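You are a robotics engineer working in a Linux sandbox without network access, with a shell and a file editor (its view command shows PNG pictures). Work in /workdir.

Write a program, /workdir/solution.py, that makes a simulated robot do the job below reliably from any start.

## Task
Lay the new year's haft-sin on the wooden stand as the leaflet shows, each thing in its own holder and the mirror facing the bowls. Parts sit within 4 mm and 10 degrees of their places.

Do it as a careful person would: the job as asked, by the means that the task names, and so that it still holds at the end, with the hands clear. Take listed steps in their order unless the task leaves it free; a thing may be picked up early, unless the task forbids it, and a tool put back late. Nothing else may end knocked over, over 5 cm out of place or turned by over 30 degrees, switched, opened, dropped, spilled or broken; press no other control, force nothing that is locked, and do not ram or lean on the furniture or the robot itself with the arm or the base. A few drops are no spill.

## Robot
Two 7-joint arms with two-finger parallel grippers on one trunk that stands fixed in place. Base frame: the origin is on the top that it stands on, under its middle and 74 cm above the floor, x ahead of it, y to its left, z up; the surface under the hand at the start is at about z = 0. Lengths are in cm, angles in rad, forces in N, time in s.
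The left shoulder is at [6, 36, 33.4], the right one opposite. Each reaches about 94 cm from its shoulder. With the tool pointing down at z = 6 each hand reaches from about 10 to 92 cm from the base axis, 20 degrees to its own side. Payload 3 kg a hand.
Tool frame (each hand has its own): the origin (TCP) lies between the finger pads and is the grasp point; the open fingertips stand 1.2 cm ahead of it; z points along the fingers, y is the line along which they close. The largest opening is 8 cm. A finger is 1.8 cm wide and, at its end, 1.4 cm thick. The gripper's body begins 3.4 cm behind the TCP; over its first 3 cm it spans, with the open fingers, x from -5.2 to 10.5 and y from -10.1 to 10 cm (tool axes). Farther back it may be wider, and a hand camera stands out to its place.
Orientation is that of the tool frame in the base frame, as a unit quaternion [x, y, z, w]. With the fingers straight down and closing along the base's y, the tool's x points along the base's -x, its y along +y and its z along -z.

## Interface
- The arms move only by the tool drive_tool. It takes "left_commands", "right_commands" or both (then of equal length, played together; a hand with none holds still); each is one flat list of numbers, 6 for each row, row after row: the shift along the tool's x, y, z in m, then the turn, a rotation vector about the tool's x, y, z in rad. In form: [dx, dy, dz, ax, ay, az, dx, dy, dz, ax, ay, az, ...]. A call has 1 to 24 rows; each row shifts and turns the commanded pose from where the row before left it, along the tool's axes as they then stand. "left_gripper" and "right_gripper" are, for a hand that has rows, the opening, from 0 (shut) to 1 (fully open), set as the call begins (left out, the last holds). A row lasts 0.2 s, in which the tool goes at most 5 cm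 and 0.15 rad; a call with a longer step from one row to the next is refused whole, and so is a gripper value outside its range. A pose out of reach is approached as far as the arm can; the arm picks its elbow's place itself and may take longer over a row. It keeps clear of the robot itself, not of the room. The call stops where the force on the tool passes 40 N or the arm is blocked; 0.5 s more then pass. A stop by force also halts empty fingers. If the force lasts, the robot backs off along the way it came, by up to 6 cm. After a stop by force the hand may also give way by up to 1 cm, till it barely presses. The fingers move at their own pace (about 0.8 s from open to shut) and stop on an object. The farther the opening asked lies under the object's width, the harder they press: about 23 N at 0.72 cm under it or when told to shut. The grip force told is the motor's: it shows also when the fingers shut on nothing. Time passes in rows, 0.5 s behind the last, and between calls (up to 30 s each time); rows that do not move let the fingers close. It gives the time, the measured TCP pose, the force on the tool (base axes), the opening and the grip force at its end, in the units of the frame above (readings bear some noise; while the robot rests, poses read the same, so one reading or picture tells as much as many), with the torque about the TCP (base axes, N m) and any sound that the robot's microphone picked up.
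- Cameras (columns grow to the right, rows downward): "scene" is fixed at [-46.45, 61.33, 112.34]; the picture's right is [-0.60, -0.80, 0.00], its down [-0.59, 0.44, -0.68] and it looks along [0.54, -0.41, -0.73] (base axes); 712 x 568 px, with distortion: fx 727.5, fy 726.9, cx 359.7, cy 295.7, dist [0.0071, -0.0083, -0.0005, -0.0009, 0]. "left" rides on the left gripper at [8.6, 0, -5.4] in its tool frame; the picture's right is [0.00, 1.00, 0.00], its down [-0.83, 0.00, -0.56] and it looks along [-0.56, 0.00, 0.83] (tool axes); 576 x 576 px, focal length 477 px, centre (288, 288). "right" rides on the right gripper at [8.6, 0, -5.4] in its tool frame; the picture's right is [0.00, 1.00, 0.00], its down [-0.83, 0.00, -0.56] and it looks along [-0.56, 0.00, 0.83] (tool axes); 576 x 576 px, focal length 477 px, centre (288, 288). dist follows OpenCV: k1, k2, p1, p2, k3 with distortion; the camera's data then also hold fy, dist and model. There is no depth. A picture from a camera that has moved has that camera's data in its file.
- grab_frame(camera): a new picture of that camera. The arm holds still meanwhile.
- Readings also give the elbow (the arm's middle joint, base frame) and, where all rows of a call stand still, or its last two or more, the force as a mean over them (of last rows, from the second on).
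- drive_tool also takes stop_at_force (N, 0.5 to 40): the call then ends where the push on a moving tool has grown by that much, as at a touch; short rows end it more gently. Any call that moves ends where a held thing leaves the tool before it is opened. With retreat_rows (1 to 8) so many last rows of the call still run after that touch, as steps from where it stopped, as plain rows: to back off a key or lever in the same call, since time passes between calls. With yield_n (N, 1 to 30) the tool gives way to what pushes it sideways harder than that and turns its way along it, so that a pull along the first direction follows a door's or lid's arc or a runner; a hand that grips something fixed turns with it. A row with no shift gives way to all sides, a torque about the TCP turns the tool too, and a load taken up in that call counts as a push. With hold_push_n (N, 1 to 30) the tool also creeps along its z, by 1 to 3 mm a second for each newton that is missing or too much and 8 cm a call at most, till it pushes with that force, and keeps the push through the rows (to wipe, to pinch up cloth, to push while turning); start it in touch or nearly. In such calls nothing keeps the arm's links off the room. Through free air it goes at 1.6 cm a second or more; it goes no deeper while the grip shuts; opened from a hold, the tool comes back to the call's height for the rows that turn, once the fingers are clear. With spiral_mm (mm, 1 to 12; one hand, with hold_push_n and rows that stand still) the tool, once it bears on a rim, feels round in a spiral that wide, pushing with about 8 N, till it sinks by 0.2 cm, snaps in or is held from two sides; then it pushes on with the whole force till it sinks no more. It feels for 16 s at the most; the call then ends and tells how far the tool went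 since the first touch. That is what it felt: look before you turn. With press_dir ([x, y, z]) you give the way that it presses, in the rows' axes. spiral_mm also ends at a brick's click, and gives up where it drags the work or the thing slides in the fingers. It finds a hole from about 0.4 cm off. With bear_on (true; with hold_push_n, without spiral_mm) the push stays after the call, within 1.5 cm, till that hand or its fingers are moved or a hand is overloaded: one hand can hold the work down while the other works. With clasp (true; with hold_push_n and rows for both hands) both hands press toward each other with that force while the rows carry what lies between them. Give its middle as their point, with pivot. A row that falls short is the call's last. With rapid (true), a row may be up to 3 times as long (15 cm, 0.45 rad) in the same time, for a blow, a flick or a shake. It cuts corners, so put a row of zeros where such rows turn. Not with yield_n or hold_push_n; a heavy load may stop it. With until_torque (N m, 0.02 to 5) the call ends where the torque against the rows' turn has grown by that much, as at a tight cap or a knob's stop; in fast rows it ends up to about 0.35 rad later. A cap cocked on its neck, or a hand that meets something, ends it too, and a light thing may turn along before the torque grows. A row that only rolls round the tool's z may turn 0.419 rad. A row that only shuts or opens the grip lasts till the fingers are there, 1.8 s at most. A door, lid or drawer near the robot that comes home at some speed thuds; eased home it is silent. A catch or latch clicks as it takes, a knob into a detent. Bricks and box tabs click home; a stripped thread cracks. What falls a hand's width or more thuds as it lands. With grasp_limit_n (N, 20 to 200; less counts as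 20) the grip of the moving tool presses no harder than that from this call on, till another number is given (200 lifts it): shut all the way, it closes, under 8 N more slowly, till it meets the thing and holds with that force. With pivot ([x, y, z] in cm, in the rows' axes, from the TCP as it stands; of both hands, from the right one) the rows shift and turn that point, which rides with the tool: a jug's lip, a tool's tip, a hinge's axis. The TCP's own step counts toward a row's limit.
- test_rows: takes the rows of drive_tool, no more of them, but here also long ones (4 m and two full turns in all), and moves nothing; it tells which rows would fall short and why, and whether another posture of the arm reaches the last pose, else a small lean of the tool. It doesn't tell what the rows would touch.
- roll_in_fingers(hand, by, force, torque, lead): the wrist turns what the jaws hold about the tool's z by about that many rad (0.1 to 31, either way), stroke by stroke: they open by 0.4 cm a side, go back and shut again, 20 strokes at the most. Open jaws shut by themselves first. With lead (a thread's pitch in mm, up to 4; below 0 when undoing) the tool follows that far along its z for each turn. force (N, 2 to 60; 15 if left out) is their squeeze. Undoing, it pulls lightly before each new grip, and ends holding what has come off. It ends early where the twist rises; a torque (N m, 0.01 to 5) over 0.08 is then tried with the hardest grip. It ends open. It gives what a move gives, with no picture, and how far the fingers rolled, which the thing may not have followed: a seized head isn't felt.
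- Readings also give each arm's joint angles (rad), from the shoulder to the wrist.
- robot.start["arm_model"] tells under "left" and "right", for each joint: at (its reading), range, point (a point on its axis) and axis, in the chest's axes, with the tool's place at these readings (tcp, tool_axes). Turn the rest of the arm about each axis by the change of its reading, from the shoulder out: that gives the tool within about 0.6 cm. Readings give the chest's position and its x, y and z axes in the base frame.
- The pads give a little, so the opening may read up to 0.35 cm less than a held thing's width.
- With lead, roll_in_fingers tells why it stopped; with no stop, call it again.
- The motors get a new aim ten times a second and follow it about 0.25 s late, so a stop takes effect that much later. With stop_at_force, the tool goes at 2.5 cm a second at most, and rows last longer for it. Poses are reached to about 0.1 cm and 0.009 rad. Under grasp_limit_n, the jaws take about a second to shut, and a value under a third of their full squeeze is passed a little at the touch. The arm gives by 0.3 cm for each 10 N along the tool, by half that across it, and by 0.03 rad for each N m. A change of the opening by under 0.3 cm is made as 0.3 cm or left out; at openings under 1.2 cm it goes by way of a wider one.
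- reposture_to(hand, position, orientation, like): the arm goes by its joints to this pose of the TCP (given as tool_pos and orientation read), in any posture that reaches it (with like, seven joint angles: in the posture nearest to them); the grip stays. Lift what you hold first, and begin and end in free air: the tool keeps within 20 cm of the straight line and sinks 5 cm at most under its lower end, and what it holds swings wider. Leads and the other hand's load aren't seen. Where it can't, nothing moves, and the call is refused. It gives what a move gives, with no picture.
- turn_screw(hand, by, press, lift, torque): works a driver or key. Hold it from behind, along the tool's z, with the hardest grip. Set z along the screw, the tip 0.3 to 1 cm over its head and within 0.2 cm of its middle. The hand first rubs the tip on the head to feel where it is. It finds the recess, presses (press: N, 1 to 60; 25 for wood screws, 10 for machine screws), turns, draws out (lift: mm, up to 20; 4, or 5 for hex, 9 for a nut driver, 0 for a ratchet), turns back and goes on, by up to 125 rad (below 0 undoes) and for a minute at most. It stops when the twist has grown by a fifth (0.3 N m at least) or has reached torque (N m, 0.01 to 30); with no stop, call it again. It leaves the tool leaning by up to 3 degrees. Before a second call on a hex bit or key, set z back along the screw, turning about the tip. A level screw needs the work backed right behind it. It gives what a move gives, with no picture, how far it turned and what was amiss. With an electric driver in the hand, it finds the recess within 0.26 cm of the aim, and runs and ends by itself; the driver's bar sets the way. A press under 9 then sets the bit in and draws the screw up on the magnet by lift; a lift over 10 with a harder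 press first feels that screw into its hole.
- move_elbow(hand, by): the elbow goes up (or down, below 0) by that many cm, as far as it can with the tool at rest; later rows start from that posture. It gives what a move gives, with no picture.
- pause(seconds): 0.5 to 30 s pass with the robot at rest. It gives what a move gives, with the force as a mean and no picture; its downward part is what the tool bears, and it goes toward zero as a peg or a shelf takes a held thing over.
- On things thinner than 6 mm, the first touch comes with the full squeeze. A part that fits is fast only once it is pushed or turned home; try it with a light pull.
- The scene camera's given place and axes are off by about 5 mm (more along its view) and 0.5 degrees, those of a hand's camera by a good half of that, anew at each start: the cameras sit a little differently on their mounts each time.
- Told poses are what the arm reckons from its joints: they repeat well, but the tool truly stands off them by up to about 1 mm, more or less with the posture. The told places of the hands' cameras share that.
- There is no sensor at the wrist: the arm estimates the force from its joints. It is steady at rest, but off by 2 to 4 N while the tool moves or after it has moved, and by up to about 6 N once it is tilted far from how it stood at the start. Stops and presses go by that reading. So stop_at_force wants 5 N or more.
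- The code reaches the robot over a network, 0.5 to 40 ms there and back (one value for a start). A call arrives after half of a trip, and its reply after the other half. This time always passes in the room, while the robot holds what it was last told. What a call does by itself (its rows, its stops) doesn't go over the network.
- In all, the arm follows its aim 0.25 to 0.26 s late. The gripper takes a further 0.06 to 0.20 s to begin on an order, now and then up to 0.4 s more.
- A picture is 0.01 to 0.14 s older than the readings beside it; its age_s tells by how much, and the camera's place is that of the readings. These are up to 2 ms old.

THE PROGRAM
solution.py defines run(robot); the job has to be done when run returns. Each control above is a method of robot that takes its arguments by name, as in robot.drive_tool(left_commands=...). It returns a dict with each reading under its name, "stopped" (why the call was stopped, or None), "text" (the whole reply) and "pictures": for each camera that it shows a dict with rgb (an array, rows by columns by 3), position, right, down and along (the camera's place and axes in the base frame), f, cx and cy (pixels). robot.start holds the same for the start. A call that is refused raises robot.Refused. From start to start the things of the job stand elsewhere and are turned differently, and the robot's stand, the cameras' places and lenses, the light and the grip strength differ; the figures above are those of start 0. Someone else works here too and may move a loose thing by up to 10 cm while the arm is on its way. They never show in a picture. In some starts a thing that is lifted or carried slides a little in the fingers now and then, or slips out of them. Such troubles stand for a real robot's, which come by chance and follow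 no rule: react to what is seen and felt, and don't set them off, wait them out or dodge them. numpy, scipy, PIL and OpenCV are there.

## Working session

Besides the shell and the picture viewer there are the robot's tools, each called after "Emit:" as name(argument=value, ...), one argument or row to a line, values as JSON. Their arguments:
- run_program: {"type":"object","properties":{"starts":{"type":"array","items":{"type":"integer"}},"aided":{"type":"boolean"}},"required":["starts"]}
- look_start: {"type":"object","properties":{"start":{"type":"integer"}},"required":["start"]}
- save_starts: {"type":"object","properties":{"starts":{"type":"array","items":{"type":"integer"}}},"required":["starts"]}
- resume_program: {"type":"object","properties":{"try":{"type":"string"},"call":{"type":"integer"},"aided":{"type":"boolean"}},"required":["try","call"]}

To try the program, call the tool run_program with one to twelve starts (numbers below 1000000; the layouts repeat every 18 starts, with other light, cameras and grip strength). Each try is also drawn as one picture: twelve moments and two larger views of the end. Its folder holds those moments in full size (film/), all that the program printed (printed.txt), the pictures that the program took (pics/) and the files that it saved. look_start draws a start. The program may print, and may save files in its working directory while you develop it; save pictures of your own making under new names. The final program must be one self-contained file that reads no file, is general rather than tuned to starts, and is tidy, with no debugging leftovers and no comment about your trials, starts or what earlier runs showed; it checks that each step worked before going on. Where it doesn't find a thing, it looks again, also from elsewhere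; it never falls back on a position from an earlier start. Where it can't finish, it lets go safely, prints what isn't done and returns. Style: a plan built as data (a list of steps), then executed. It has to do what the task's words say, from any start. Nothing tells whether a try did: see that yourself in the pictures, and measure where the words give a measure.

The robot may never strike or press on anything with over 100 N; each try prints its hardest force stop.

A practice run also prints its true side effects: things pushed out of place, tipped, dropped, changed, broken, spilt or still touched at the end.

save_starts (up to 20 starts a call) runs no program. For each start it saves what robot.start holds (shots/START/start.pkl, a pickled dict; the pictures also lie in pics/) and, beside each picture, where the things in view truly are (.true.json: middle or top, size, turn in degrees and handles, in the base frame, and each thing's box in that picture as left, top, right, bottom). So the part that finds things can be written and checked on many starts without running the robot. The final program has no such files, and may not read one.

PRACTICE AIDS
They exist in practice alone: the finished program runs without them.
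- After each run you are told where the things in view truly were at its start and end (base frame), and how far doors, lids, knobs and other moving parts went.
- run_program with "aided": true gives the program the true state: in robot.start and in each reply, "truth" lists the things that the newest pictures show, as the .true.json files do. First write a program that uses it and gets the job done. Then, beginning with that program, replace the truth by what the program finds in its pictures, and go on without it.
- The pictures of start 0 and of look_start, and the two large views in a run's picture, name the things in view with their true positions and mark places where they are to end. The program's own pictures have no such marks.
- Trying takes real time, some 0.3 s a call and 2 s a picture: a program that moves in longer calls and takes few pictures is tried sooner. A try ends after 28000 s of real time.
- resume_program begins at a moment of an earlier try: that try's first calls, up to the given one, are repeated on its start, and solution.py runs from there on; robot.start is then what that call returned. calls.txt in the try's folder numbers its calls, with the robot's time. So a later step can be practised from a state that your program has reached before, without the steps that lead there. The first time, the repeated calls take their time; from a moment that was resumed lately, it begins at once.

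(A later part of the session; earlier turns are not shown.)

```bash
cd /workdir/dev; cat p3_sight.py p4_find.py
```

```text
# ------------------------------------------------------------------------------ measuring in pictures

EDGE = 0.05                        # least step of the log brightness over a pixel that is an edge
OFFSET_STEP = 0.5                  # pixels between the samples across an outline
CELL, MAP_CORNER, MAP_CELLS = 0.5, (-15.0, -95.0), (210, 380)      # the map of the table
CHANCE = np.random.default_rng(0).uniform(-1, 1, (1500, 6)) * (np.arange(1500) > 0)[:, None]


class View:
    """One picture of a hand's camera."""

    def __init__(self, arm, picture):
        self.arm, self.told = arm, camera_frame(picture)
        self.tool = self.told @ np.linalg.inv(arm.camera_mount)
        self.focal, self.centre = picture["f"], np.array([picture["cx"], picture["cy"]]) - 0.5
        self.screens = np.split(moved(self.tool, finger_points(arm.gap)), 2)
        rgb = picture["rgb"].astype(np.float32)
        self.log = cv2.GaussianBlur(np.log(rgb + 20), (0, 0), 0.7)
        self.glare = rgb.min(2) > 235
        tint = np.log(cv2.GaussianBlur(rgb, (0, 0), 0.8) + 8)
        table = (np.ptp(tint, axis=2) < 0.4) & (rgb.max(2) < 250) & (rgb.min(2) > 60) & (self.mask() > 0)
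        if table.mean() > 0.1:
            arm.white = np.median(tint[table][::7], axis=0)
        red, green, blue = np.moveaxis(tint - arm.white, 2, 0)
        saturation, hue = cv2.cartToPolar(red - green, green - blue, angleInDegrees=True)
        self.brightness = (red + green + blue) / 3
        self.colours = {name: np.packbits((np.abs((hue - middle + 180) % 360 - 180) <= leeway)
                                          & (saturation >= dull) & (saturation <= vivid)
                                          & (self.brightness >= dark) & (self.brightness <= bright))
                        for name, (middle, leeway, (dull, vivid), (dark, bright)) in COLOURS.items()}

    @property
    def frame(self):
        return self.told @ self.arm.camera_fix

    def colour(self, name):
        """One where the picture has this colour, else zero."""
        bits = np.unpackbits(self.colours[name], count=self.glare.size)
        return bits.reshape(self.glare.shape).astype(np.float32)

    def whole(self):
        """The mask that leaves out only the picture's border."""
        return np.pad(np.ones(np.array(self.glare.shape) - 4, np.float32), 2)

    def project(self, points, frame=None):
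        frame = self.frame if frame is None else frame
        local = (points - frame[:3, 3]) @ frame[:3, :3]
        return local[..., :2] / np.maximum(local[..., 2:], 0.5) * self.focal + self.centre

    def depth(self, points):
        return (points - self.frame[:3, 3]) @ self.frame[:3, 2]

    def telling(self, colour):
        """Where the picture can tell this colour: glare looks pale, whatever lies under it."""
        return ~self.glare | (COLOURS[colour][3][1] >= 1)

    def mask(self, shapes=()):
        """One where neither a hand nor these convex shapes are in the way, else zero."""
        mask = self.whole()
        for i, shape in enumerate([*self.screens, *shapes]):
            if self.depth(shape).max() > 1:
                hull = cv2.convexHull(self.project(shape).astype(np.int32))
                cv2.fillConvexPoly(mask, hull, 0)
                cv2.polylines(mask, [hull], True, 0, 15 if i < len(self.screens) else 3)
        return mask

    def mask_for(self, thing, things, heap=True):
        """The mask that leaves out what stands between the camera and the thing."""
        def away(other):
            return np.linalg.norm(other.place[:2] - self.frame[:2, 3]) - 0.5 * other.kind.hull[:, 2].max()
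        nearer = [other for other in things if other is not thing and not other.kind.floor
                  and (thing.kind.floor or away(other) < away(thing))]
        return self.mask([moved(other.frame, other.kind.hull) for other in nearer if other.kind.grip]
                         + [moved(thing.frame, shape) for shape in thing.kind.heap if heap])

    def shows(self, thing, things=()):
        """The share of the thing that is in the picture and not behind something."""
        mask = self.mask_for(thing, things, heap=False)
        return sample(mask, self.project(moved(thing.frame, thing.kind.hull))).mean()

    def laid_flat(self, image, z):
        """The image as it falls on the cells of the table's map, at height z."""
        lens = np.array([[self.focal, 0, self.centre[0]], [0, self.focal, self.centre[1]], [0, 0, 1]])
        cells = np.c_[(0, CELL, 0), (CELL, 0, 0), (*MAP_CORNER, z) - self.frame[:3, 3]]
        flat = cv2.warpPerspective(image, lens @ self.frame[:3, :3].T @ cells, MAP_CELLS[::-1],
                                   flags=cv2.INTER_LINEAR | cv2.WARP_INVERSE_MAP)
        return flat * float(z < self.frame[2, 3] - 2)

    def outline(self, frame, shapes, spacing=4):
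        """Points of the shapes, in their own frame, along their outlines; and the normals there."""
        points, normals = [], []
        for shape in shapes:
            pixels = self.project(moved(frame, shape))
            order = cv2.convexHull(pixels.astype(np.float32), returnPoints=False)[:, 0]
            sides = pixels[np.roll(order, -1)] - pixels[order]
            lengths = np.linalg.norm(sides, axis=1)
            ends = np.cumsum(lengths)
            at = np.linspace(0, ends[-1], int(np.clip(ends[-1] / spacing, 12, 400)), endpoint=False)
            side = np.searchsorted(ends, at, "right")
            rest = ((ends[side] - at) / lengths[side])[:, None]
            points.append(shape[order][side] * rest + shape[np.roll(order, -1)][side] * (1 - rest))
            normals.append(sides[side, ::-1] * (1, -1) / lengths[side, None])
        return np.vstack(points), np.vstack(normals)

    def facing(self, frame, points, normals):
        """How squarely a thing's surface, for one frame or a stack of them, faces the camera there."""
        eye = (self.frame[:3, 3] - frame[..., None, :3, 3]) @ frame[..., :3, :3]
        return (unit(eye - points) * normals).sum(-1)

    def contours(self, frame, kind):
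        """The outlines of a kind of thing, with what the camera sees of its tenon and its bands."""
        ahead = [shape for shape in kind.outlines if self.depth(moved(frame, shape)).min() > 1]
        parts = [self.outline(frame, ahead or kind.outlines)]
        if kind.tenon and (frame[2, 3] > STAND_TOP + 2 or lies(frame)):
            points, normals = self.outline(frame, kind.tenon, spacing=2)
            apart = self.project(moved(frame, points))[:, None] - self.project(moved(frame, parts[0][0]))
            shown = (apart * parts[0][1]).sum(2).max(1) > 2
            parts.append((points[shown], normals[shown]))
        for radius, z, slope in kind.bands:
            points, normals = self.outline(frame, [circle(radius, z)])
            outward = np.cos(slope * DEG) * points * (1, 1, 0) / radius + np.sin(slope * DEG) * UP
            shown = self.facing(frame, points, outward) > 0.2
            parts.append((points[shown], normals[shown]))
        return [np.vstack(part) for part in zip(*parts)]

    def edges(self, pixels, normals, reach, mask, vivid):
        """The strength of edges across an outline, up to reach pixels to either side."""
        offsets = np.arange(-reach - OFFSET_STEP, reach + 1.5 * OFFSET_STEP, OFFSET_STEP)
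        spots = pixels[:, None] + offsets[:, None] * normals[:, None]
        along = normals[:, None, ::-1] * (1, -1)
        shades = sample(self.log, np.array([spots - along, spots, spots + along]))
        shades = vivid * shades + (vivid ** -0.5 - vivid) * shades.mean(-1, keepdims=True)
        before, after, shades = shades[0], shades[2], shades.mean(0)
        across = np.linalg.norm(shades[:, 2:] - shades[:, :-2], axis=2)
        strength = np.maximum(across - np.linalg.norm(after - before, axis=2)[:, 1:-1] / 2, 0)
        return np.where(sample(mask, spots[:, 1:-1]) > 0.99, strength, np.nan)


def sample(image, pixels):
    """The image at these places; zero outside it."""
    flat = pixels.reshape(-1, 2).astype(np.float32)
    table = np.pad(flat, ((0, -len(flat) % 1024), (0, 0))).reshape(-1, 1024, 2)
    values = cv2.remap(image, table, None, cv2.INTER_LINEAR).reshape(-1, *image.shape[2:])
    return values[:len(flat)].reshape(pixels.shape[:-1] + image.shape[2:])


def nearest_edges(strength, reach):
    """For each row of strengths the offset of the edge that it most likely means, or nan."""
    offsets = np.linspace(-reach, reach, strength.shape[1])[1:-1]
    low, mid, high = strength[:, :-2], strength[:, 1:-1], strength[:, 2:]
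    worth = np.where((mid >= low) & (mid > high) & (mid > EDGE), mid, 0)
    best = np.argmax(worth * np.exp(-(offsets / reach) ** 2), 1)
    low, mid, high, worth = (part[np.arange(len(best)), best] for part in (low, mid, high, worth))
    fine = OFFSET_STEP / 2 * (low - high) / np.minimum(low - 2 * mid + high, -1e-6)
    return np.where(worth > 0, offsets[best] + fine, np.nan)


@dataclass
class Fit:
    frame: np.ndarray
    agreed: float                  # share of the outline in view that lies on an edge
    seen: float                    # share of the outline that is in view


def nudged(frame, pivot, change):
    """The frame shifted and turned about a pivot pose, in that pose's axes."""
    return pivot @ pose(change[:3], change[3:6]) @ np.linalg.inv(pivot) @ frame


def fit_outline(views, masks, kind, frame, spread, pivot=None, camera_spread=None):
    """Move a frame till the outlines of this kind of thing lie on the edges in the views.

    spread tells how far it may be off along and about the axes of the pivot; with
    camera_spread the place of the views' camera on its hand is corrected too.
    """
    pivot = frame if pivot is None else pivot
    arm, first_fix = views[0].arm, views[0].arm.camera_fix
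    scale = np.r_[spread, np.zeros(6) if camera_spread is None else camera_spread]
    loose = np.flatnonzero(scale)

    def placed(values):
        change = np.zeros(12)
        change[loose] = values * scale[loose]
        return nudged(frame, pivot, change), pose(change[6:9], change[9:])

    def linearised(values, reach):
        """Edge strengths across all outlines, and how each value shifts the outlines."""
        steps = np.vstack([0 * values, 0.01 * np.eye(len(values))])
        frames, fixes = zip(*[placed(values + step) for step in steps])
        parts = [(view, mask, kind, frames) for view, mask in zip(views, masks)]
        if camera_spread is not None:
            parts += [(view, view.whole(), OPEN_PADS, [view.tool] * len(steps)) for view in views]
        strengths, slopes = [], []
        for view, mask, shown, places in parts:
            points, normals = view.contours(places[0], shown)
            pixels = np.array([view.project(moved(at, points), view.frame @ fix)
                               for at, fix in zip(places, fixes)])
            strengths.append(view.edges(pixels[0], normals, reach, mask, shown.vivid))
            slopes.append(((pixels[1:] - pixels[0]) * normals).sum(2).T / 0.01)
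        return np.vstack(strengths), np.vstack(slopes)

    values = np.zeros(len(loose))
    for width in (1.5, 0.5, 0.2) if camera_spread is None else ():
        slopes = linearised(values, 1)[1]
        reach = int(np.clip(width * np.percentile(np.abs(slopes).sum(1), 80), 2, 60))
        strength = np.minimum(np.nan_to_num(linearised(values, reach)[0], nan=EDGE / 2), 3 * EDGE)
        strength = cv2.GaussianBlur(strength, (0, 1), 0.5 + reach / 12)
        every = -(-len(slopes) // 300)
        trials = width * CHANCE[:, :len(values)]
        columns = np.rint((trials @ slopes[::every].T + reach) / OFFSET_STEP).astype(int)
        worth = strength[np.arange(0, len(slopes), every), np.clip(columns, 0, strength.shape[1] - 1)]
        values = values + trials[np.argmax(worth.mean(1) * (1 - 0.02 * np.square(values + trials).sum(1)))]
    for reach in (2, 2, 2) if camera_spread is None else (10, 8, 6, 4, 3, 2, 2, 2):
        strength, slopes = linearised(values, reach)
        offsets = nearest_edges(strength, reach)
        found = ~np.isnan(offsets)
        step = np.zeros(len(values))
        for _ in range(4):
            weight = 0.5 / (1 + np.square((offsets[found] - slopes[found] @ step) / (reach / 4)))
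            weighted = slopes[found].T * weight
            step = np.linalg.solve(weighted @ slopes[found] + np.eye(len(values)),
                                   weighted @ offsets[found] - values)
        values = values + step
    frame, fix = placed(values)
    arm.camera_fix = first_fix @ fix
    in_view = ~np.isnan(strength).any(1)
    on_edge = np.abs(offsets - slopes @ step)[in_view] < 1.0
    return Fit(frame, on_edge.sum() / max(in_view.sum(), 20), in_view.mean())


def calibrate(views, stand):
    """Set the camera of these views right by the open pads and the stand; gives the stand's fit."""
    shifts = []
    for view in views:
        pads = fit_outline([view], [view.whole()], OPEN_PADS, view.tool, (0.35, 0.35, 0.35, 0, 0, 0))
        shifts.append((view.tool[:3, 3] - pads.frame[:3, 3]) @ view.frame[:3, :3])
    views[0].arm.camera_fix = views[0].arm.camera_fix @ pose(np.median(shifts, 0))
    masks, spread = [view.mask() for view in views], (1, 1, 0, 0, 0, 2 * DEG)
    rough = fit_outline(views, masks, stand.kind, stand.frame, spread)
    return fit_outline(views, masks, stand.kind, rough.frame, spread,
                       camera_spread=(0.3, 0.3, 0.3, 0.01, 0.01, 0.01))


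# ------------------------------------------------------------------------------ finding things

FOUND = 0.4                        # the least quality of a sighting that counts


def likely_frames(views, masks, kind, count):
    """The places on the table where the kind's colours match best."""
    shares = {}
    for colour, points in kind.marks.items():
        for z in np.unique(points[:, 2]):
            hits = 0
            for view, mask in zip(views, masks):
                known = mask * view.telling(colour)
                hits = hits + view.laid_flat(np.dstack([view.colour(colour) * known, known]), z)
            shares[colour, z] = (hits[..., 0] + 0.03) / (hits[..., 1] + 0.1)
    headings = [0.0] if kind.round else np.arange(-180, 180, 5) * DEG
    scores = np.ones((len(headings), *MAP_CELLS), np.float32)
    for score, yaw in zip(scores, headings):
        for colour, points in kind.marks.items():
            cells = np.rint(moved(pose(turn=(0, 0, yaw)), points)[:, :2] / CELL).astype(int)
            share = sum(np.roll(shares[colour, z], -cell, (0, 1)) for cell, z in zip(cells, points[:, 2]))
            score *= (share / len(points)) ** (1 / len(kind.marks))
    best = scores.max(0)
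    standing_out = cv2.GaussianBlur(best, (0, 0), 1) - 0.6 * cv2.GaussianBlur(best, (0, 0), 4 / CELL)
    frames = []
    for _ in range(count):
        row, column = np.unravel_index(np.argmax(standing_out), MAP_CELLS)
        if standing_out[row, column] < 0.15:
            break
        place = (MAP_CORNER[0] + row * CELL, MAP_CORNER[1] + column * CELL, 0)
        frames.append(pose(place, (0, 0, headings[np.argmax(scores[:, row, column])])))
        cv2.circle(standing_out, (int(column), int(row)), int(3 / CELL), 0, -1)
    return frames


def resemblance(views, masks, kind, frames):
    """For each frame, how well the skin lies on its colours and those end with it; 0.5 if it is hidden."""
    hits, total = 0, 1e-3
    for view, mask in zip(views, masks):
        for colour, (points, normals) in kind.skin.items():
            patches = cv2.morphologyEx(view.colour(colour), cv2.MORPH_CLOSE, np.ones((5, 5)))
            facing = view.facing(frames, points, normals)
            for places, counted, sign in (points, facing > 0.2, 1), (points + 0.5 * normals, abs(facing) < 0.2, -1):
                votes = sample((patches - 0.5) * mask, view.project(moved(frames, places)))
                hits, total = hits + sign * (votes * counted).sum(-1), total + counted.sum(-1)
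    return 0.5 + hits / total


def likeness(view, thing):
    """How well the colours at the thing's marks bear it out: 0 to 1, and 0 if they are hidden."""
    kind, shares = thing.kind, []
    if lies(thing.frame) and kind.skin:
        return min(1.0, 1.4 * resemblance([view], [view.mask()], kind, thing.frame))
    for colour, points in kind.marks.items():
        pixels = view.project(moved(thing.frame, points))
        known = sample(view.mask() * view.telling(colour), pixels) > 0.99
        if known.mean() < 0.3:
            return 0.0
        shares.append(min(1.0, 1.2 * sample(view.colour(colour), pixels)[known].mean()))
    rough = np.abs(np.diff(sample(view.brightness, pixels)[known])).mean()
    unlike = max(0.0, kind.rough[0] - rough, rough - kind.rough[1])
    return np.prod(shares) ** (1 / len(shares)) / (1 + (unlike / 0.04) ** 2)


def measured(views, thing, things, spread, pivot=None):
    """The thing as its outline in the views places it."""
    masks = [view.mask_for(thing, things) for view in views]
    fit = fit_outline(views, masks, thing.kind, thing.frame, spread, pivot)
    seen = replace(thing, frame=fit.frame, agreed=fit.agreed)
    seen.quality = (max(likeness(view, seen) for view in views)
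                    * min(1.0, fit.agreed / thing.kind.crisp) * min(1.0, fit.seen / 0.35))
    return seen


def remeasured(views, thing, things, across):
    """The thing where it rests, if it is no farther than this from where it was thought to be."""
    if lies(thing.frame):
        return measured(views, thing, things, (across, across, 0, 0, 0.03, 0.1), axial(thing))
    swaying = {"mirror": (0, 0.07, 0.05), "candle": (0.02, 0.02, 0)}.get(thing.name, (0, 0, 0))
    return measured(views, thing, things, (across, across, 0, *swaying))


def axial(thing):
    """A level frame in the middle of a thing, with x the way that it is tilted."""
    return pose(thing.middle, azimuth(thing.frame) * UP)


def contained(view, thing):
    """One if the thing's colour ends at its outline, down to zero if it goes on all round."""
    if not thing.kind.round or len(thing.kind.marks) > 1:
        return 1.0
    points, normals = view.outline(thing.frame, [thing.kind.hull])
    outside = view.project(moved(thing.frame, points)) + 3 * normals
    return np.clip(1.1 - 2 * sample(view.colour(*thing.kind.marks), outside).mean(), 0, 1)


def stem_direction(views, apple):
    """The way from an apple's middle to the thin dark line of its stem, and how clearly that shows."""
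    ways = directions(4000)
    darkness, count = 0, 0.5
    for view in views:
        size = 2 * int(0.3 * view.focal / view.depth(apple.middle)) + 1
        lines = cv2.morphologyEx(view.log[..., 0], cv2.MORPH_BLACKHAT, np.ones((size, size))) * view.mask()
        along = sample(lines, view.project(apple.middle + np.linspace(2.2, 2.8, 5)[:, None, None] * ways))
        facing = ways @ unit(view.frame[:3, 3] - apple.middle) > 0.1
        darkness, count = darkness + facing * np.sqrt(along).mean(0), count + facing
    return ways[np.argmax(darkness / count)], np.max(darkness / count)


def shows_back(views, mirror):
    """Whether the mirror's dark back shows where its glass should be."""
    points = moved(mirror.frame, grid([0], np.linspace(-3, 3, 5), [5, 7, 9, 11]))
    return sum((sample(view.colour("plum") * view.mask(), view.project(points)).mean() > 0.7)
               * unit(points.mean(0) - view.frame[:3, 3]) @ mirror.frame[:3, 0] for view in views) > 0.25


def faced(views, thing):
    """The thing's frame, turned where its outline can't tell: by a mirror's back or an apple's stem."""
    if thing.name == "mirror" and shows_back(views, thing):
        return thing.frame @ pose(turn=np.pi * UP)
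    if thing.name == "apple":
        way, clearness = stem_direction(views, thing)
        turn = turn_onto(thing.frame[:3, 2], way if clearness > 0.27 else np.array([0.01, 0, -1]))
        if np.linalg.norm(turn) > 11 * DEG:
            return nudged(thing.frame, pose(thing.middle), np.r_[0, 0, 0, turn])
    return thing.frame


def grounded(frame, things):
    """The frame, lifted onto what is there to stand on."""
    floors = [thing.kind.floor for thing in things
              if thing.solids()[0].distance(np.array([*frame[:2, 3], 0.3])) < 0]
    return shifted(frame, max(floors, default=0.0) * UP)


def hiding(views, things):
    """Masks for the views that leave out these things."""
    return [view.mask([moved(thing.frame, thing.kind.hull) for thing in things]) for view in views]


def sightings(views, name, things):
    """Upright things of this kind that the views may show."""
    kind = KINDS[name]
    deceiving = [thing for thing in things if thing.name in ("leaflet", "mirror") and kind.round]
    found = []
    frames = likely_frames(views, hiding(views, deceiving), kind, kind.count + 3 + 5 * (name == "garlic"))
    if name == "stand":
        frames += [frame @ pose(turn=np.pi * UP) for frame in frames[:1]]
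    for frame in frames:
        guess = Thing(name, grounded(frame, things) if kind.grip else frame)
        if name == "mirror":
            guess.frame = guess.frame @ pose(turn=np.pi * UP * (frame[0, 0] < 0))
            guess.frame = faced(views, guess)
        spread = (1, 1, 0, 0, 0, 0) if kind.round else (1.2, 1.2, 0, 0, 0, 4 * DEG)
        for view in sorted(views, key=lambda view: -likeness(view, guess))[:3]:
            if likeness(view, guess):
                seen = measured([view], guess, things, spread)
                seen.quality *= contained(view, seen) * view.shows(seen) ** 2 if kind.grip else 1
                found.append(seen)
    return found


def find(views, names, things):
    """The best sightings of these kinds, no two in the same place nor in one that is taken."""
    found = []
    seen = [thing for name in names if views for thing in sightings(views, name, things)]
    for thing in sorted(seen, key=lambda thing: -thing.quality):
        rivals = [other for other in things + found if (other.kind.grip > 0) == (thing.kind.grip > 0)]
        if (thing.quality > FOUND and sum(other.name == thing.name for other in rivals) < thing.kind.count
                and all(np.linalg.norm((other.place - thing.place)[:2]) > 3 for other in rivals)):
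            found.append(thing)
    return found


def glimpses(views, name, things):
    """Poses, turned every way, that lay the skin of a thing of this kind on its colours in the views."""
    kind, found = KINDS[name], []
    if not kind.skin or not views:
        return find(views, [name], things)
    masks = hiding(views, [thing for thing in things if not thing.kind.floor])
    blob = replace(kind, marks={next(iter(kind.skin)): disc(1.5, 2.5)})
    middles = [spot[:3, 3] + 2.5 * UP for spot in likely_frames(views, masks, blob, 2)]
    upright = sorted(likely_frames(views, masks, kind, 8), key=lambda spot: -resemblance(views, masks, kind, spot))
    middles += [spot[:3, 3] + kind.middle + UP for spot in upright[:2]]
    for i, middle in enumerate(middles):
        if any(np.linalg.norm(middle - other) < 2.5 for other in middles[:i]):
            continue
        frames = np.array([pose(middle, turn_onto(UP, way)) @ pose(-kind.middle) for way in directions(60)])
        for size, chances in zip(np.geomspace(2, 0.2, 12), np.split(CHANCE[:240], 12)):
            steps = [pose(kind.middle + chance[:3], (0.02 if kind.stout else 0.3) * chance[3:]) @ pose(-kind.middle)
                     for chance in size * np.vstack([CHANCE[0], chances])]
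            trials = frames[:, None] @ np.array(steps)
            scores = resemblance(views, masks, kind, trials)
            frames = trials[np.arange(len(frames)), scores.argmax(1)]
        found += [Thing(name, frame, score) for frame, score in zip(frames, scores.max(1))]
    found.sort(key=lambda thing: -thing.quality)
    return [thing for thing in found if thing.quality > max(0.58, found[0].quality - 0.15)]


def find_anyhow(views, name, things):
    """The best sighting of a thing of this kind, upright or fallen, in several views; or None."""
    def refined(guess, size):
        return measured(views, guess, things, size * np.repeat([0.2, 0.08], 3), axial(guess))

    def worth(seen):
        agreed = np.mean([measured([view], seen, things, (0.1, 0.1, 0.1, 0, 0, 0)).agreed for view in views])
        colours = resemblance(views, masks, seen.kind, seen.frame) if seen.kind.skin else 0.0
        return agreed + colours + 0.3 * min(0.0, 0.1 + moved(seen.frame, seen.kind.hull)[:, 2].min())

    masks = hiding(views, [thing for thing in things if not thing.kind.floor])
    rough = sorted((refined(guess, 2.5) for guess in glimpses(views, name, things)), key=lambda seen: seen.agreed)
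    found = [refined(refined(guess, 2.0), 1.0) for guess in rough[-10:]]
    found += [remeasured(views, guess, things, 0.4) for guess in find(views, [name], things)]
    best = max((seen for seen in found if seen.quality > FOUND), key=worth, default=None)
    if not best:
        return None
    best.frame = faced(views, best)
    best = refined(best, 0.5) if lies(best.frame) else measured(
        views, replace(best, frame=pose(best.place, heading(best.frame) * UP)), things, (0.3, 0.3, 0.3, 0, 0, 0))
    floor = grounded(shifted(best.frame, -best.place[2] * UP), things)
    if not lies(floor) and abs(floor[2, 3] - best.place[2]) < 0.45:
        best.frame = floor
    return best
```

```bash
cd /workdir/dev; cat p5_route.py
```

```text
# ------------------------------------------------------------------------------ planning a transfer

TRAVEL_HEIGHT = 30.0               # of the empty hand, over everything on the table
ENTRY = 6.0                        # the last stretch to a grasp goes along the fingers
PLAY, TIGHT_PLAY = 1.5, 0.9        # how much wider than a thing the jaws open: upright, fallen
HAND_ROOM, LINK_ROOM, CARRY_ROOM = 0.35, 1.0, 1.8      # the least clearances
CARRY_HEIGHT = 6.0                 # the least for a load, so that it passes over a stray bowl
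CARRY_STEPS = 10
LEAN_COST = 4.0                    # for each rad of lean
ALL_YAWS = np.arange(-180, 180, 4) * DEG
TIGHT_ROOM = 0.12                  # the hand's least clearance at a fallen thing
RIGHTING_LEANS = np.arange(-76, 45, 5) * DEG           # at which a fallen thing may be taken up
TABLE_LEANS = (-56 * DEG, 36 * DEG)                    # between which it may be set on the table


@dataclass
class Hold:
    """One way to have a thing in the fingers."""
    cost: float
    yaws: tuple                    # those that the hand may have at the thing, and at its goal
    leans: tuple                   # likewise; a change stands a fallen thing up
    grip: float                    # the height on the thing at which the jaws take it
    gap: float                     # their opening before and after
    lift: float = 0.0              # how far the TCP stays over that point
    room: float = HAND_ROOM

    def tool(self, thing, yaw):
        point = thing.place + self.grip * thing.frame[:3, 2] + self.lift * UP
        return backed(tool_pose([*point, yaw, self.leans[0]]), thing.kind.short)

    def held(self, thing, tool):
        """The thing's frame in the tool's, once the jaws have centred it and set it square."""
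        held = np.linalg.inv(tool) @ thing.frame
        grip = held[:3, 3] + self.grip * held[:3, 2]
        held = pose(turn=turn_onto(held[:3, 2], held[:3, 2] * (1, 0, 1))) @ held
        return shifted(held, grip * (1, 0, 1) - held[:3, 3] - self.grip * held[:3, 2])


@dataclass
class Route:
    """How one arm takes a thing from where it stands to its goal."""
    arm: Arm
    hold: Hold
    joints: np.ndarray             # the posture over the thing
    carry: np.ndarray              # stances from over the thing to over the goal
    release: np.ndarray            # the tool's pose at the goal
    path: np.ndarray               # all the tool's poses, from over the thing to clear of the goal
    cost: float


def backed(tool, by):
    return shifted(tool, -by * tool[..., :3, 2])


def at_height(tool, z):
    return shifted(tool, np.multiply.outer(z - tool[..., 2, 3], UP))


def way_out(tool):
    """Poses (..., n, 4, 4) that take an open hand from a grasp to the travel height."""
    entry = backed(tool, ENTRY)
    heights = np.linspace(entry[..., 2, 3], TRAVEL_HEIGHT, 4)
    return np.stack([backed(tool, ENTRY / 2), *[at_height(entry, z) for z in heights]], -3)


def skyline(solids):
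    """For each cell of the table's map, the height that keeps clear of the solids."""
    rows, columns = (corner + CELL * np.arange(count) for corner, count in zip(MAP_CORNER, MAP_CELLS))
    heights = np.full(MAP_CELLS, CARRY_HEIGHT)
    for solid in solids:
        centre, size = solid.frame[:3, 3], np.linalg.norm(solid.span) + solid.grown + CARRY_ROOM
        near = np.ix_(np.abs(rows - centre[0]) < size, np.abs(columns - centre[1]) < size)
        top = centre[2] + np.abs(solid.frame[2, :3]) @ solid.span + solid.grown
        if 0 < top and 2 * centre[2] - top < TRAVEL_HEIGHT:
            over = solid.distance(grid(rows[near[0]], columns[near[1]], centre[2:])) < CARRY_ROOM
            heights[near] = np.maximum(heights[near], (top + CARRY_ROOM) * over.reshape(heights[near].shape))
    return heights


def carries(arm, starts, ends, load, heights):
    """The lowest level ways between stances, round the arm's foot or nearer to it."""
    foot = complex(*arm.chain.shoulder[:2])
    first, last = (stances[:, 0] + 1j * stances[:, 1] - foot for stances in (starts, ends))
    part = np.linspace(0, 1, 3 * CARRY_STEPS + 1)[:, None]
    straight = first + part * (last - first)
    arc = (abs(first) + part * (abs(last) - abs(first))) * np.exp(
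        1j * (np.angle(first) + part * (np.angle(last) - np.angle(first))))
    ways = []
    for bulge in (arc, straight, straight * (1 - part * (1 - part))):
        way = np.swapaxes(starts + part[..., None] * (ends - starts), 0, 1)
        way[..., 0], way[..., 1], way[..., 2] = (bulge.T + foot).real, (bulge.T + foot).imag, 0
        points = moved(tool_pose(way), load)
        cells = np.clip(np.rint((points[..., :2] - MAP_CORNER) / CELL).astype(int), 0, np.array(MAP_CELLS) - 1)
        needed = (heights[cells[..., 0], cells[..., 1]] - points[..., 2]).max((1, 2))
        way[..., 2] = np.maximum(needed, np.maximum(starts[:, 2], ends[:, 2]) + 3)[:, None]
        ways.append(way[:, ::3])
    ways = np.array(ways)
    return ways[np.argmin(ways[:, :, 0, 2] + np.arange(3)[:, None], 0), np.arange(len(starts))]


def squeeze(room, least, ample):
    """What it costs to have only this much room: nothing if it is ample, endless under the least."""
    return np.where(room < least, np.inf, 3 * np.clip((ample - room) / (ample - least), 0, 1) ** 2)


def crowding(own, world):
    """What an arm's tight room costs; the robot guards its own parts, so there it may be tried."""
    return squeeze(own, -1.0, 5) + 6 * np.maximum(0, LINK_ROOM - own) + squeeze(world, LINK_ROOM, 5)


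def hand_room(tools, gap, solids):
    """The room that the open hand has at these poses and on its way to them."""
    return np.min([clearance(moved(backed(tools, by), hand_points(gap)), solids)
                   for by in np.linspace(0, ENTRY, 3)], 0)


def roomy_stances(hold, end, point, anchor, solids):
    """Stances at one end of a route that put the tool's anchor at a point, and what their tightness costs."""
    stances = np.array([(0, 0, 0, yaw, hold.leans[end]) for yaw in hold.yaws[end]])
    stances[:, :3] = point - tool_pose(stances)[:, :3, :3] @ anchor
    room = hand_room(tool_pose(stances), hold.gap, solids)
    sectors = np.array_split(np.arange(len(stances)), min(18, len(stances)))
    best = [sector[np.argmax(room[sector])] for sector in sectors if room[sector].max() > hold.room]
    return stances[best], squeeze(room[best], hold.room, 1.6)


def footholds(arm, stances, costs, solids):
    """The postures in which the arm reaches the stances: each one's stance, joints and cost."""
    index, q = arm.chain.postures(tool_pose(stances))
    costs = costs[index] + 2 * arm.chain.strain(q) + crowding(*arm.chain.room(q, *solids))
    return stances[index], q, costs


def routes_with(arm, hold, picks, places, load, solids, heights):
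    """The routes that one arm has between roomy stances."""
    chain = arm.chain
    picks, pick_q, pick_cost = footholds(arm, *picks, solids)
    if not np.isfinite(pick_cost).any():
        return []
    places, place_q, place_cost = footholds(arm, *places, solids)
    costs = hold.cost + pick_cost[:, None] + place_cost + 0.3 * np.abs(pick_q[:, None] - place_q).sum(2)
    order = np.argsort(costs, None)[:np.isfinite(costs).sum()]
    for batch in range(0, min(len(order), 240), 40):
        i, j = np.tile(np.unravel_index(order[batch:batch + 40], costs.shape), 2)
        starts, ends = picks[i], places[j]
        turn = wrapped(ends[:, 3] - starts[:, 3])
        ends[:, 3] = starts[:, 3] + turn - 2 * np.pi * np.sign(turn) * (np.arange(len(i)) >= len(i) / 2)
        carry = carries(arm, starts, ends, load, heights)
        grasp, release = tool_pose(starts)[:, None], tool_pose(ends)[:, None]
        rising, rises = chain.follow(pick_q[i], way_out(grasp[:, 0]))
        onward = np.concatenate([tool_pose(carry), release, way_out(release[:, 0])], 1)
        carrying, arrives = chain.follow(pick_q[i], onward)
        q = np.concatenate([rising, carrying], 1)
        good = np.flatnonzero(rises & arrives & (carry[:, 0, 2] < TRAVEL_HEIGHT + 5))
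        if len(good):
            cost = (costs[i, j][good] + 2 * chain.strain(q[good]).max(1) + 0.15 * carry[good, 0, 2]
                    + crowding(*chain.room(q[good], *solids)).max(1))
            path = np.concatenate([way_out(grasp[:, 0])[:, -4::-1], grasp, onward[:, :-3], onward[:, -1:]], 1)
            found = [Route(arm, hold, rising[k, -1], carry[k], release[k, 0], path[k], total)
                     for k, total in zip(good, cost) if total < np.inf]
            if found:
                return found
    return []


def lean_cost(lean):
    return LEAN_COST * (abs(lean) + max(lean, 0))


def upright_holds(thing, goal):
    """The ways to hold a thing that stands."""
    kind = thing.kind
    sides = [(ALL_YAWS, ALL_YAWS)] if kind.round else [
        [[heading(frame) + half] for frame in (thing.frame, goal)] for half in (np.pi / 2, -np.pi / 2)]
    return [Hold(lean_cost((lean - kind.leans[0]) * DEG), yaws, (lean * DEG,) * 2, kind.grip, kind.width + PLAY)
            for lean in kind.leans for yaws in sides]


def fallen_holds(thing, goal, solids):
    """The ways to hold a fallen thing and to turn it as its goal is; on the table, as near as may be."""
    kind, axis, found = thing.kind, thing.frame[:3, 2], []
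    for yaw in azimuth(thing.frame) + np.arange(0, 360, 12 if kind.stout else 180) * DEG:
        along, across = pose(turn=-yaw * UP)[:2, :3] @ axis
        turn = np.arctan2(along, axis[2]) - np.sign(along) * tilt(goal)
        yaws = [yaw], [azimuth(goal) + np.pi * (along < 0)] if lies(goal) else ALL_YAWS
        for lean, grip in product(RIGHTING_LEANS, kind.grips) if abs(across) < 0.22 else ():
            wanted = wrapped(lean + turn)
            last = np.clip(wanted, *TABLE_LEANS) if on_table(goal) else wanted
            askew = abs(wanted - last)
            cost = (lean_cost(lean) + lean_cost(last)) / 2 + 8 * abs(across) + 12 * askew + 5 * (askew > 10 * DEG)
            hold = Hold(cost, yaws, (lean, last), grip, kind.width + TIGHT_PLAY, room=TIGHT_ROOM)
            lifts = np.arange(0, 0.8, 0.1)
            tools = shifted(np.tile(hold.tool(thing, yaw), (len(lifts), 1, 1)), lifts[:, None] * UP)
            room = hand_room(tools, hold.gap, solids)
            fits = ((room > TIGHT_ROOM) & (kind.short + lifts * np.cos(lean) < 0.9)
                    & (clearance(moved(tools, HAND_BODY), thing.solids()) > 0))
            if fits.any() and -95 * DEG < last < 60 * DEG:
                best = np.argmin(np.where(fits, 2 * lifts + squeeze(room, TIGHT_ROOM, 0.5), np.inf))
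                found.append(replace(hold, cost=cost + 2 * lifts[best], lift=lifts[best]))
    return found


def on_table(goal):
    return goal[2, 3] < 1.2


def plan_routes(arms, thing, goal, things):
    """The ways to bring the thing to the goal, the best first."""
    kind, routes, served = thing.kind, [], 0
    low = [TABLE] + [solid for other in things if other is not thing for solid in other.solids()]
    standing = WALL + MAST + low
    heights = skyline(standing + [solid for arm in arms for solid in arm.chain.foot])
    if lies(thing.frame):
        holds = fallen_holds(thing, goal, standing)
        tools = np.array([hold.tool(thing, hold.yaws[0][0]) for hold in holds]).reshape(-1, 4, 4)
        holds = [holds[i] for i in {i for arm in arms for i in arm.chain.postures(tools)[0]}]
    else:
        thing = replace(thing, frame=pose(thing.place, heading(thing.frame) * UP))
        holds = upright_holds(thing, goal)
    for hold in sorted(holds, key=lambda hold: hold.cost):
        if served == 8 or any(route.cost < 5 + hold.cost for route in routes):
            break
        grasp = hold.tool(thing, hold.yaws[0][0])
        held, release = hold.held(thing, grasp), tool_pose([0, 0, 0, 0, hold.leans[1]])
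        under = np.r_[(release @ held)[:2, 3], moved(release @ held, kind.hull)[:, 2].min()]
        picks = roomy_stances(hold, 0, thing.place, (thing.place - grasp[:3, 3]) @ grasp[:3, :3], standing)
        places = roomy_stances(hold, 1, goal[:3, 3] * (1, 1, not on_table(goal)), under @ release[:3, :3], standing)
        load = np.vstack([hand_points(kind.width)[::2], *[solid.at(held).filling() for solid in kind.solids]])
        found = [route for arm, idle in zip(arms, arms[::-1]) if len(picks[0]) and len(places[0]) for route in
                 routes_with(arm, hold, picks, places, load, (MAST + idle.chain.solids(PARKED), WALL, low), heights)]
        routes, served = routes + found, served + bool(found)
    return sorted(routes, key=lambda route: route.cost)


def varied(routes, count=6):
    """The best routes of which no two are alike."""
    chosen = []
    for route in routes:
        if all(route.arm is not other.arm or np.abs(route.joints - other.joints).max() > 0.6
               or abs(route.carry[-1, 3] - other.carry[-1, 3]) > 0.8 for other in chosen):
            chosen.append(route)
    return chosen[:count]


def free_spots(arms, thing, things):
    """Poses for the thing on the table with room all round, those handy for both arms first."""
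    spots = grid(np.arange(12, 64, 3), np.arange(-57, 58, 3), [0])
    solids = WALL + MAST + [solid for arm in arms for solid in arm.chain.foot]
    solids += [solid for other in things if other is not thing for solid in other.solids()]
    room = clearance(spots[:, None] + 1.5 * UP, solids, enough=12.0)
    reach = np.array([np.linalg.norm(spots[:, :2] - arm.chain.shoulder[:2], axis=1) for arm in arms])
    chosen = []
    for i in np.argsort(np.square((reach - 48) / 12).sum(0) - room):
        if room[i] > 5 and all(np.linalg.norm(spots[i] - spot) > 9 for spot in [thing.place, *chosen]):
            chosen.append(spots[i])
    if thing.kind.stout:
        return [pose(spot) for spot in chosen[:8]]
    flat = pose(thing.kind.width / 2 * UP, (0, np.pi / 2, 0)) @ pose(-thing.kind.middle)
    return [pose(spot, turn * DEG * UP) @ flat for spot in chosen[:4] for turn in range(0, 360, 60)]


def detours(arms, thing, goal, things):
    """Moves, of the thing or of one in its way, that bring it nearer to a route to the goal."""
    def can_go_on(thing, things):
        righting = thing.kind.stout and lies(thing.frame)
        goals = free_spots(arms, thing, things)[:2] if righting else [goal]
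        return any(plan_routes(arms, thing, one, things) for one in goals)

    loose = [other for other in things if other.kind.stout and not other.holder or other is thing and lies(thing.frame)]
    for mover in sorted(loose, key=lambda other: np.linalg.norm(other.middle - thing.middle))[:4]:
        misses = 0
        for spot in free_spots(arms, mover, things):
            after = [replace(other, frame=spot) if other is mover else other for other in things]
            if misses < 4 and (mover is thing and thing.kind.stout and lies(thing.frame)
                               or can_go_on(after[things.index(thing)], after)):
                if plan_routes(arms, mover, spot, things):
                    yield mover, spot
                misses += 1
```

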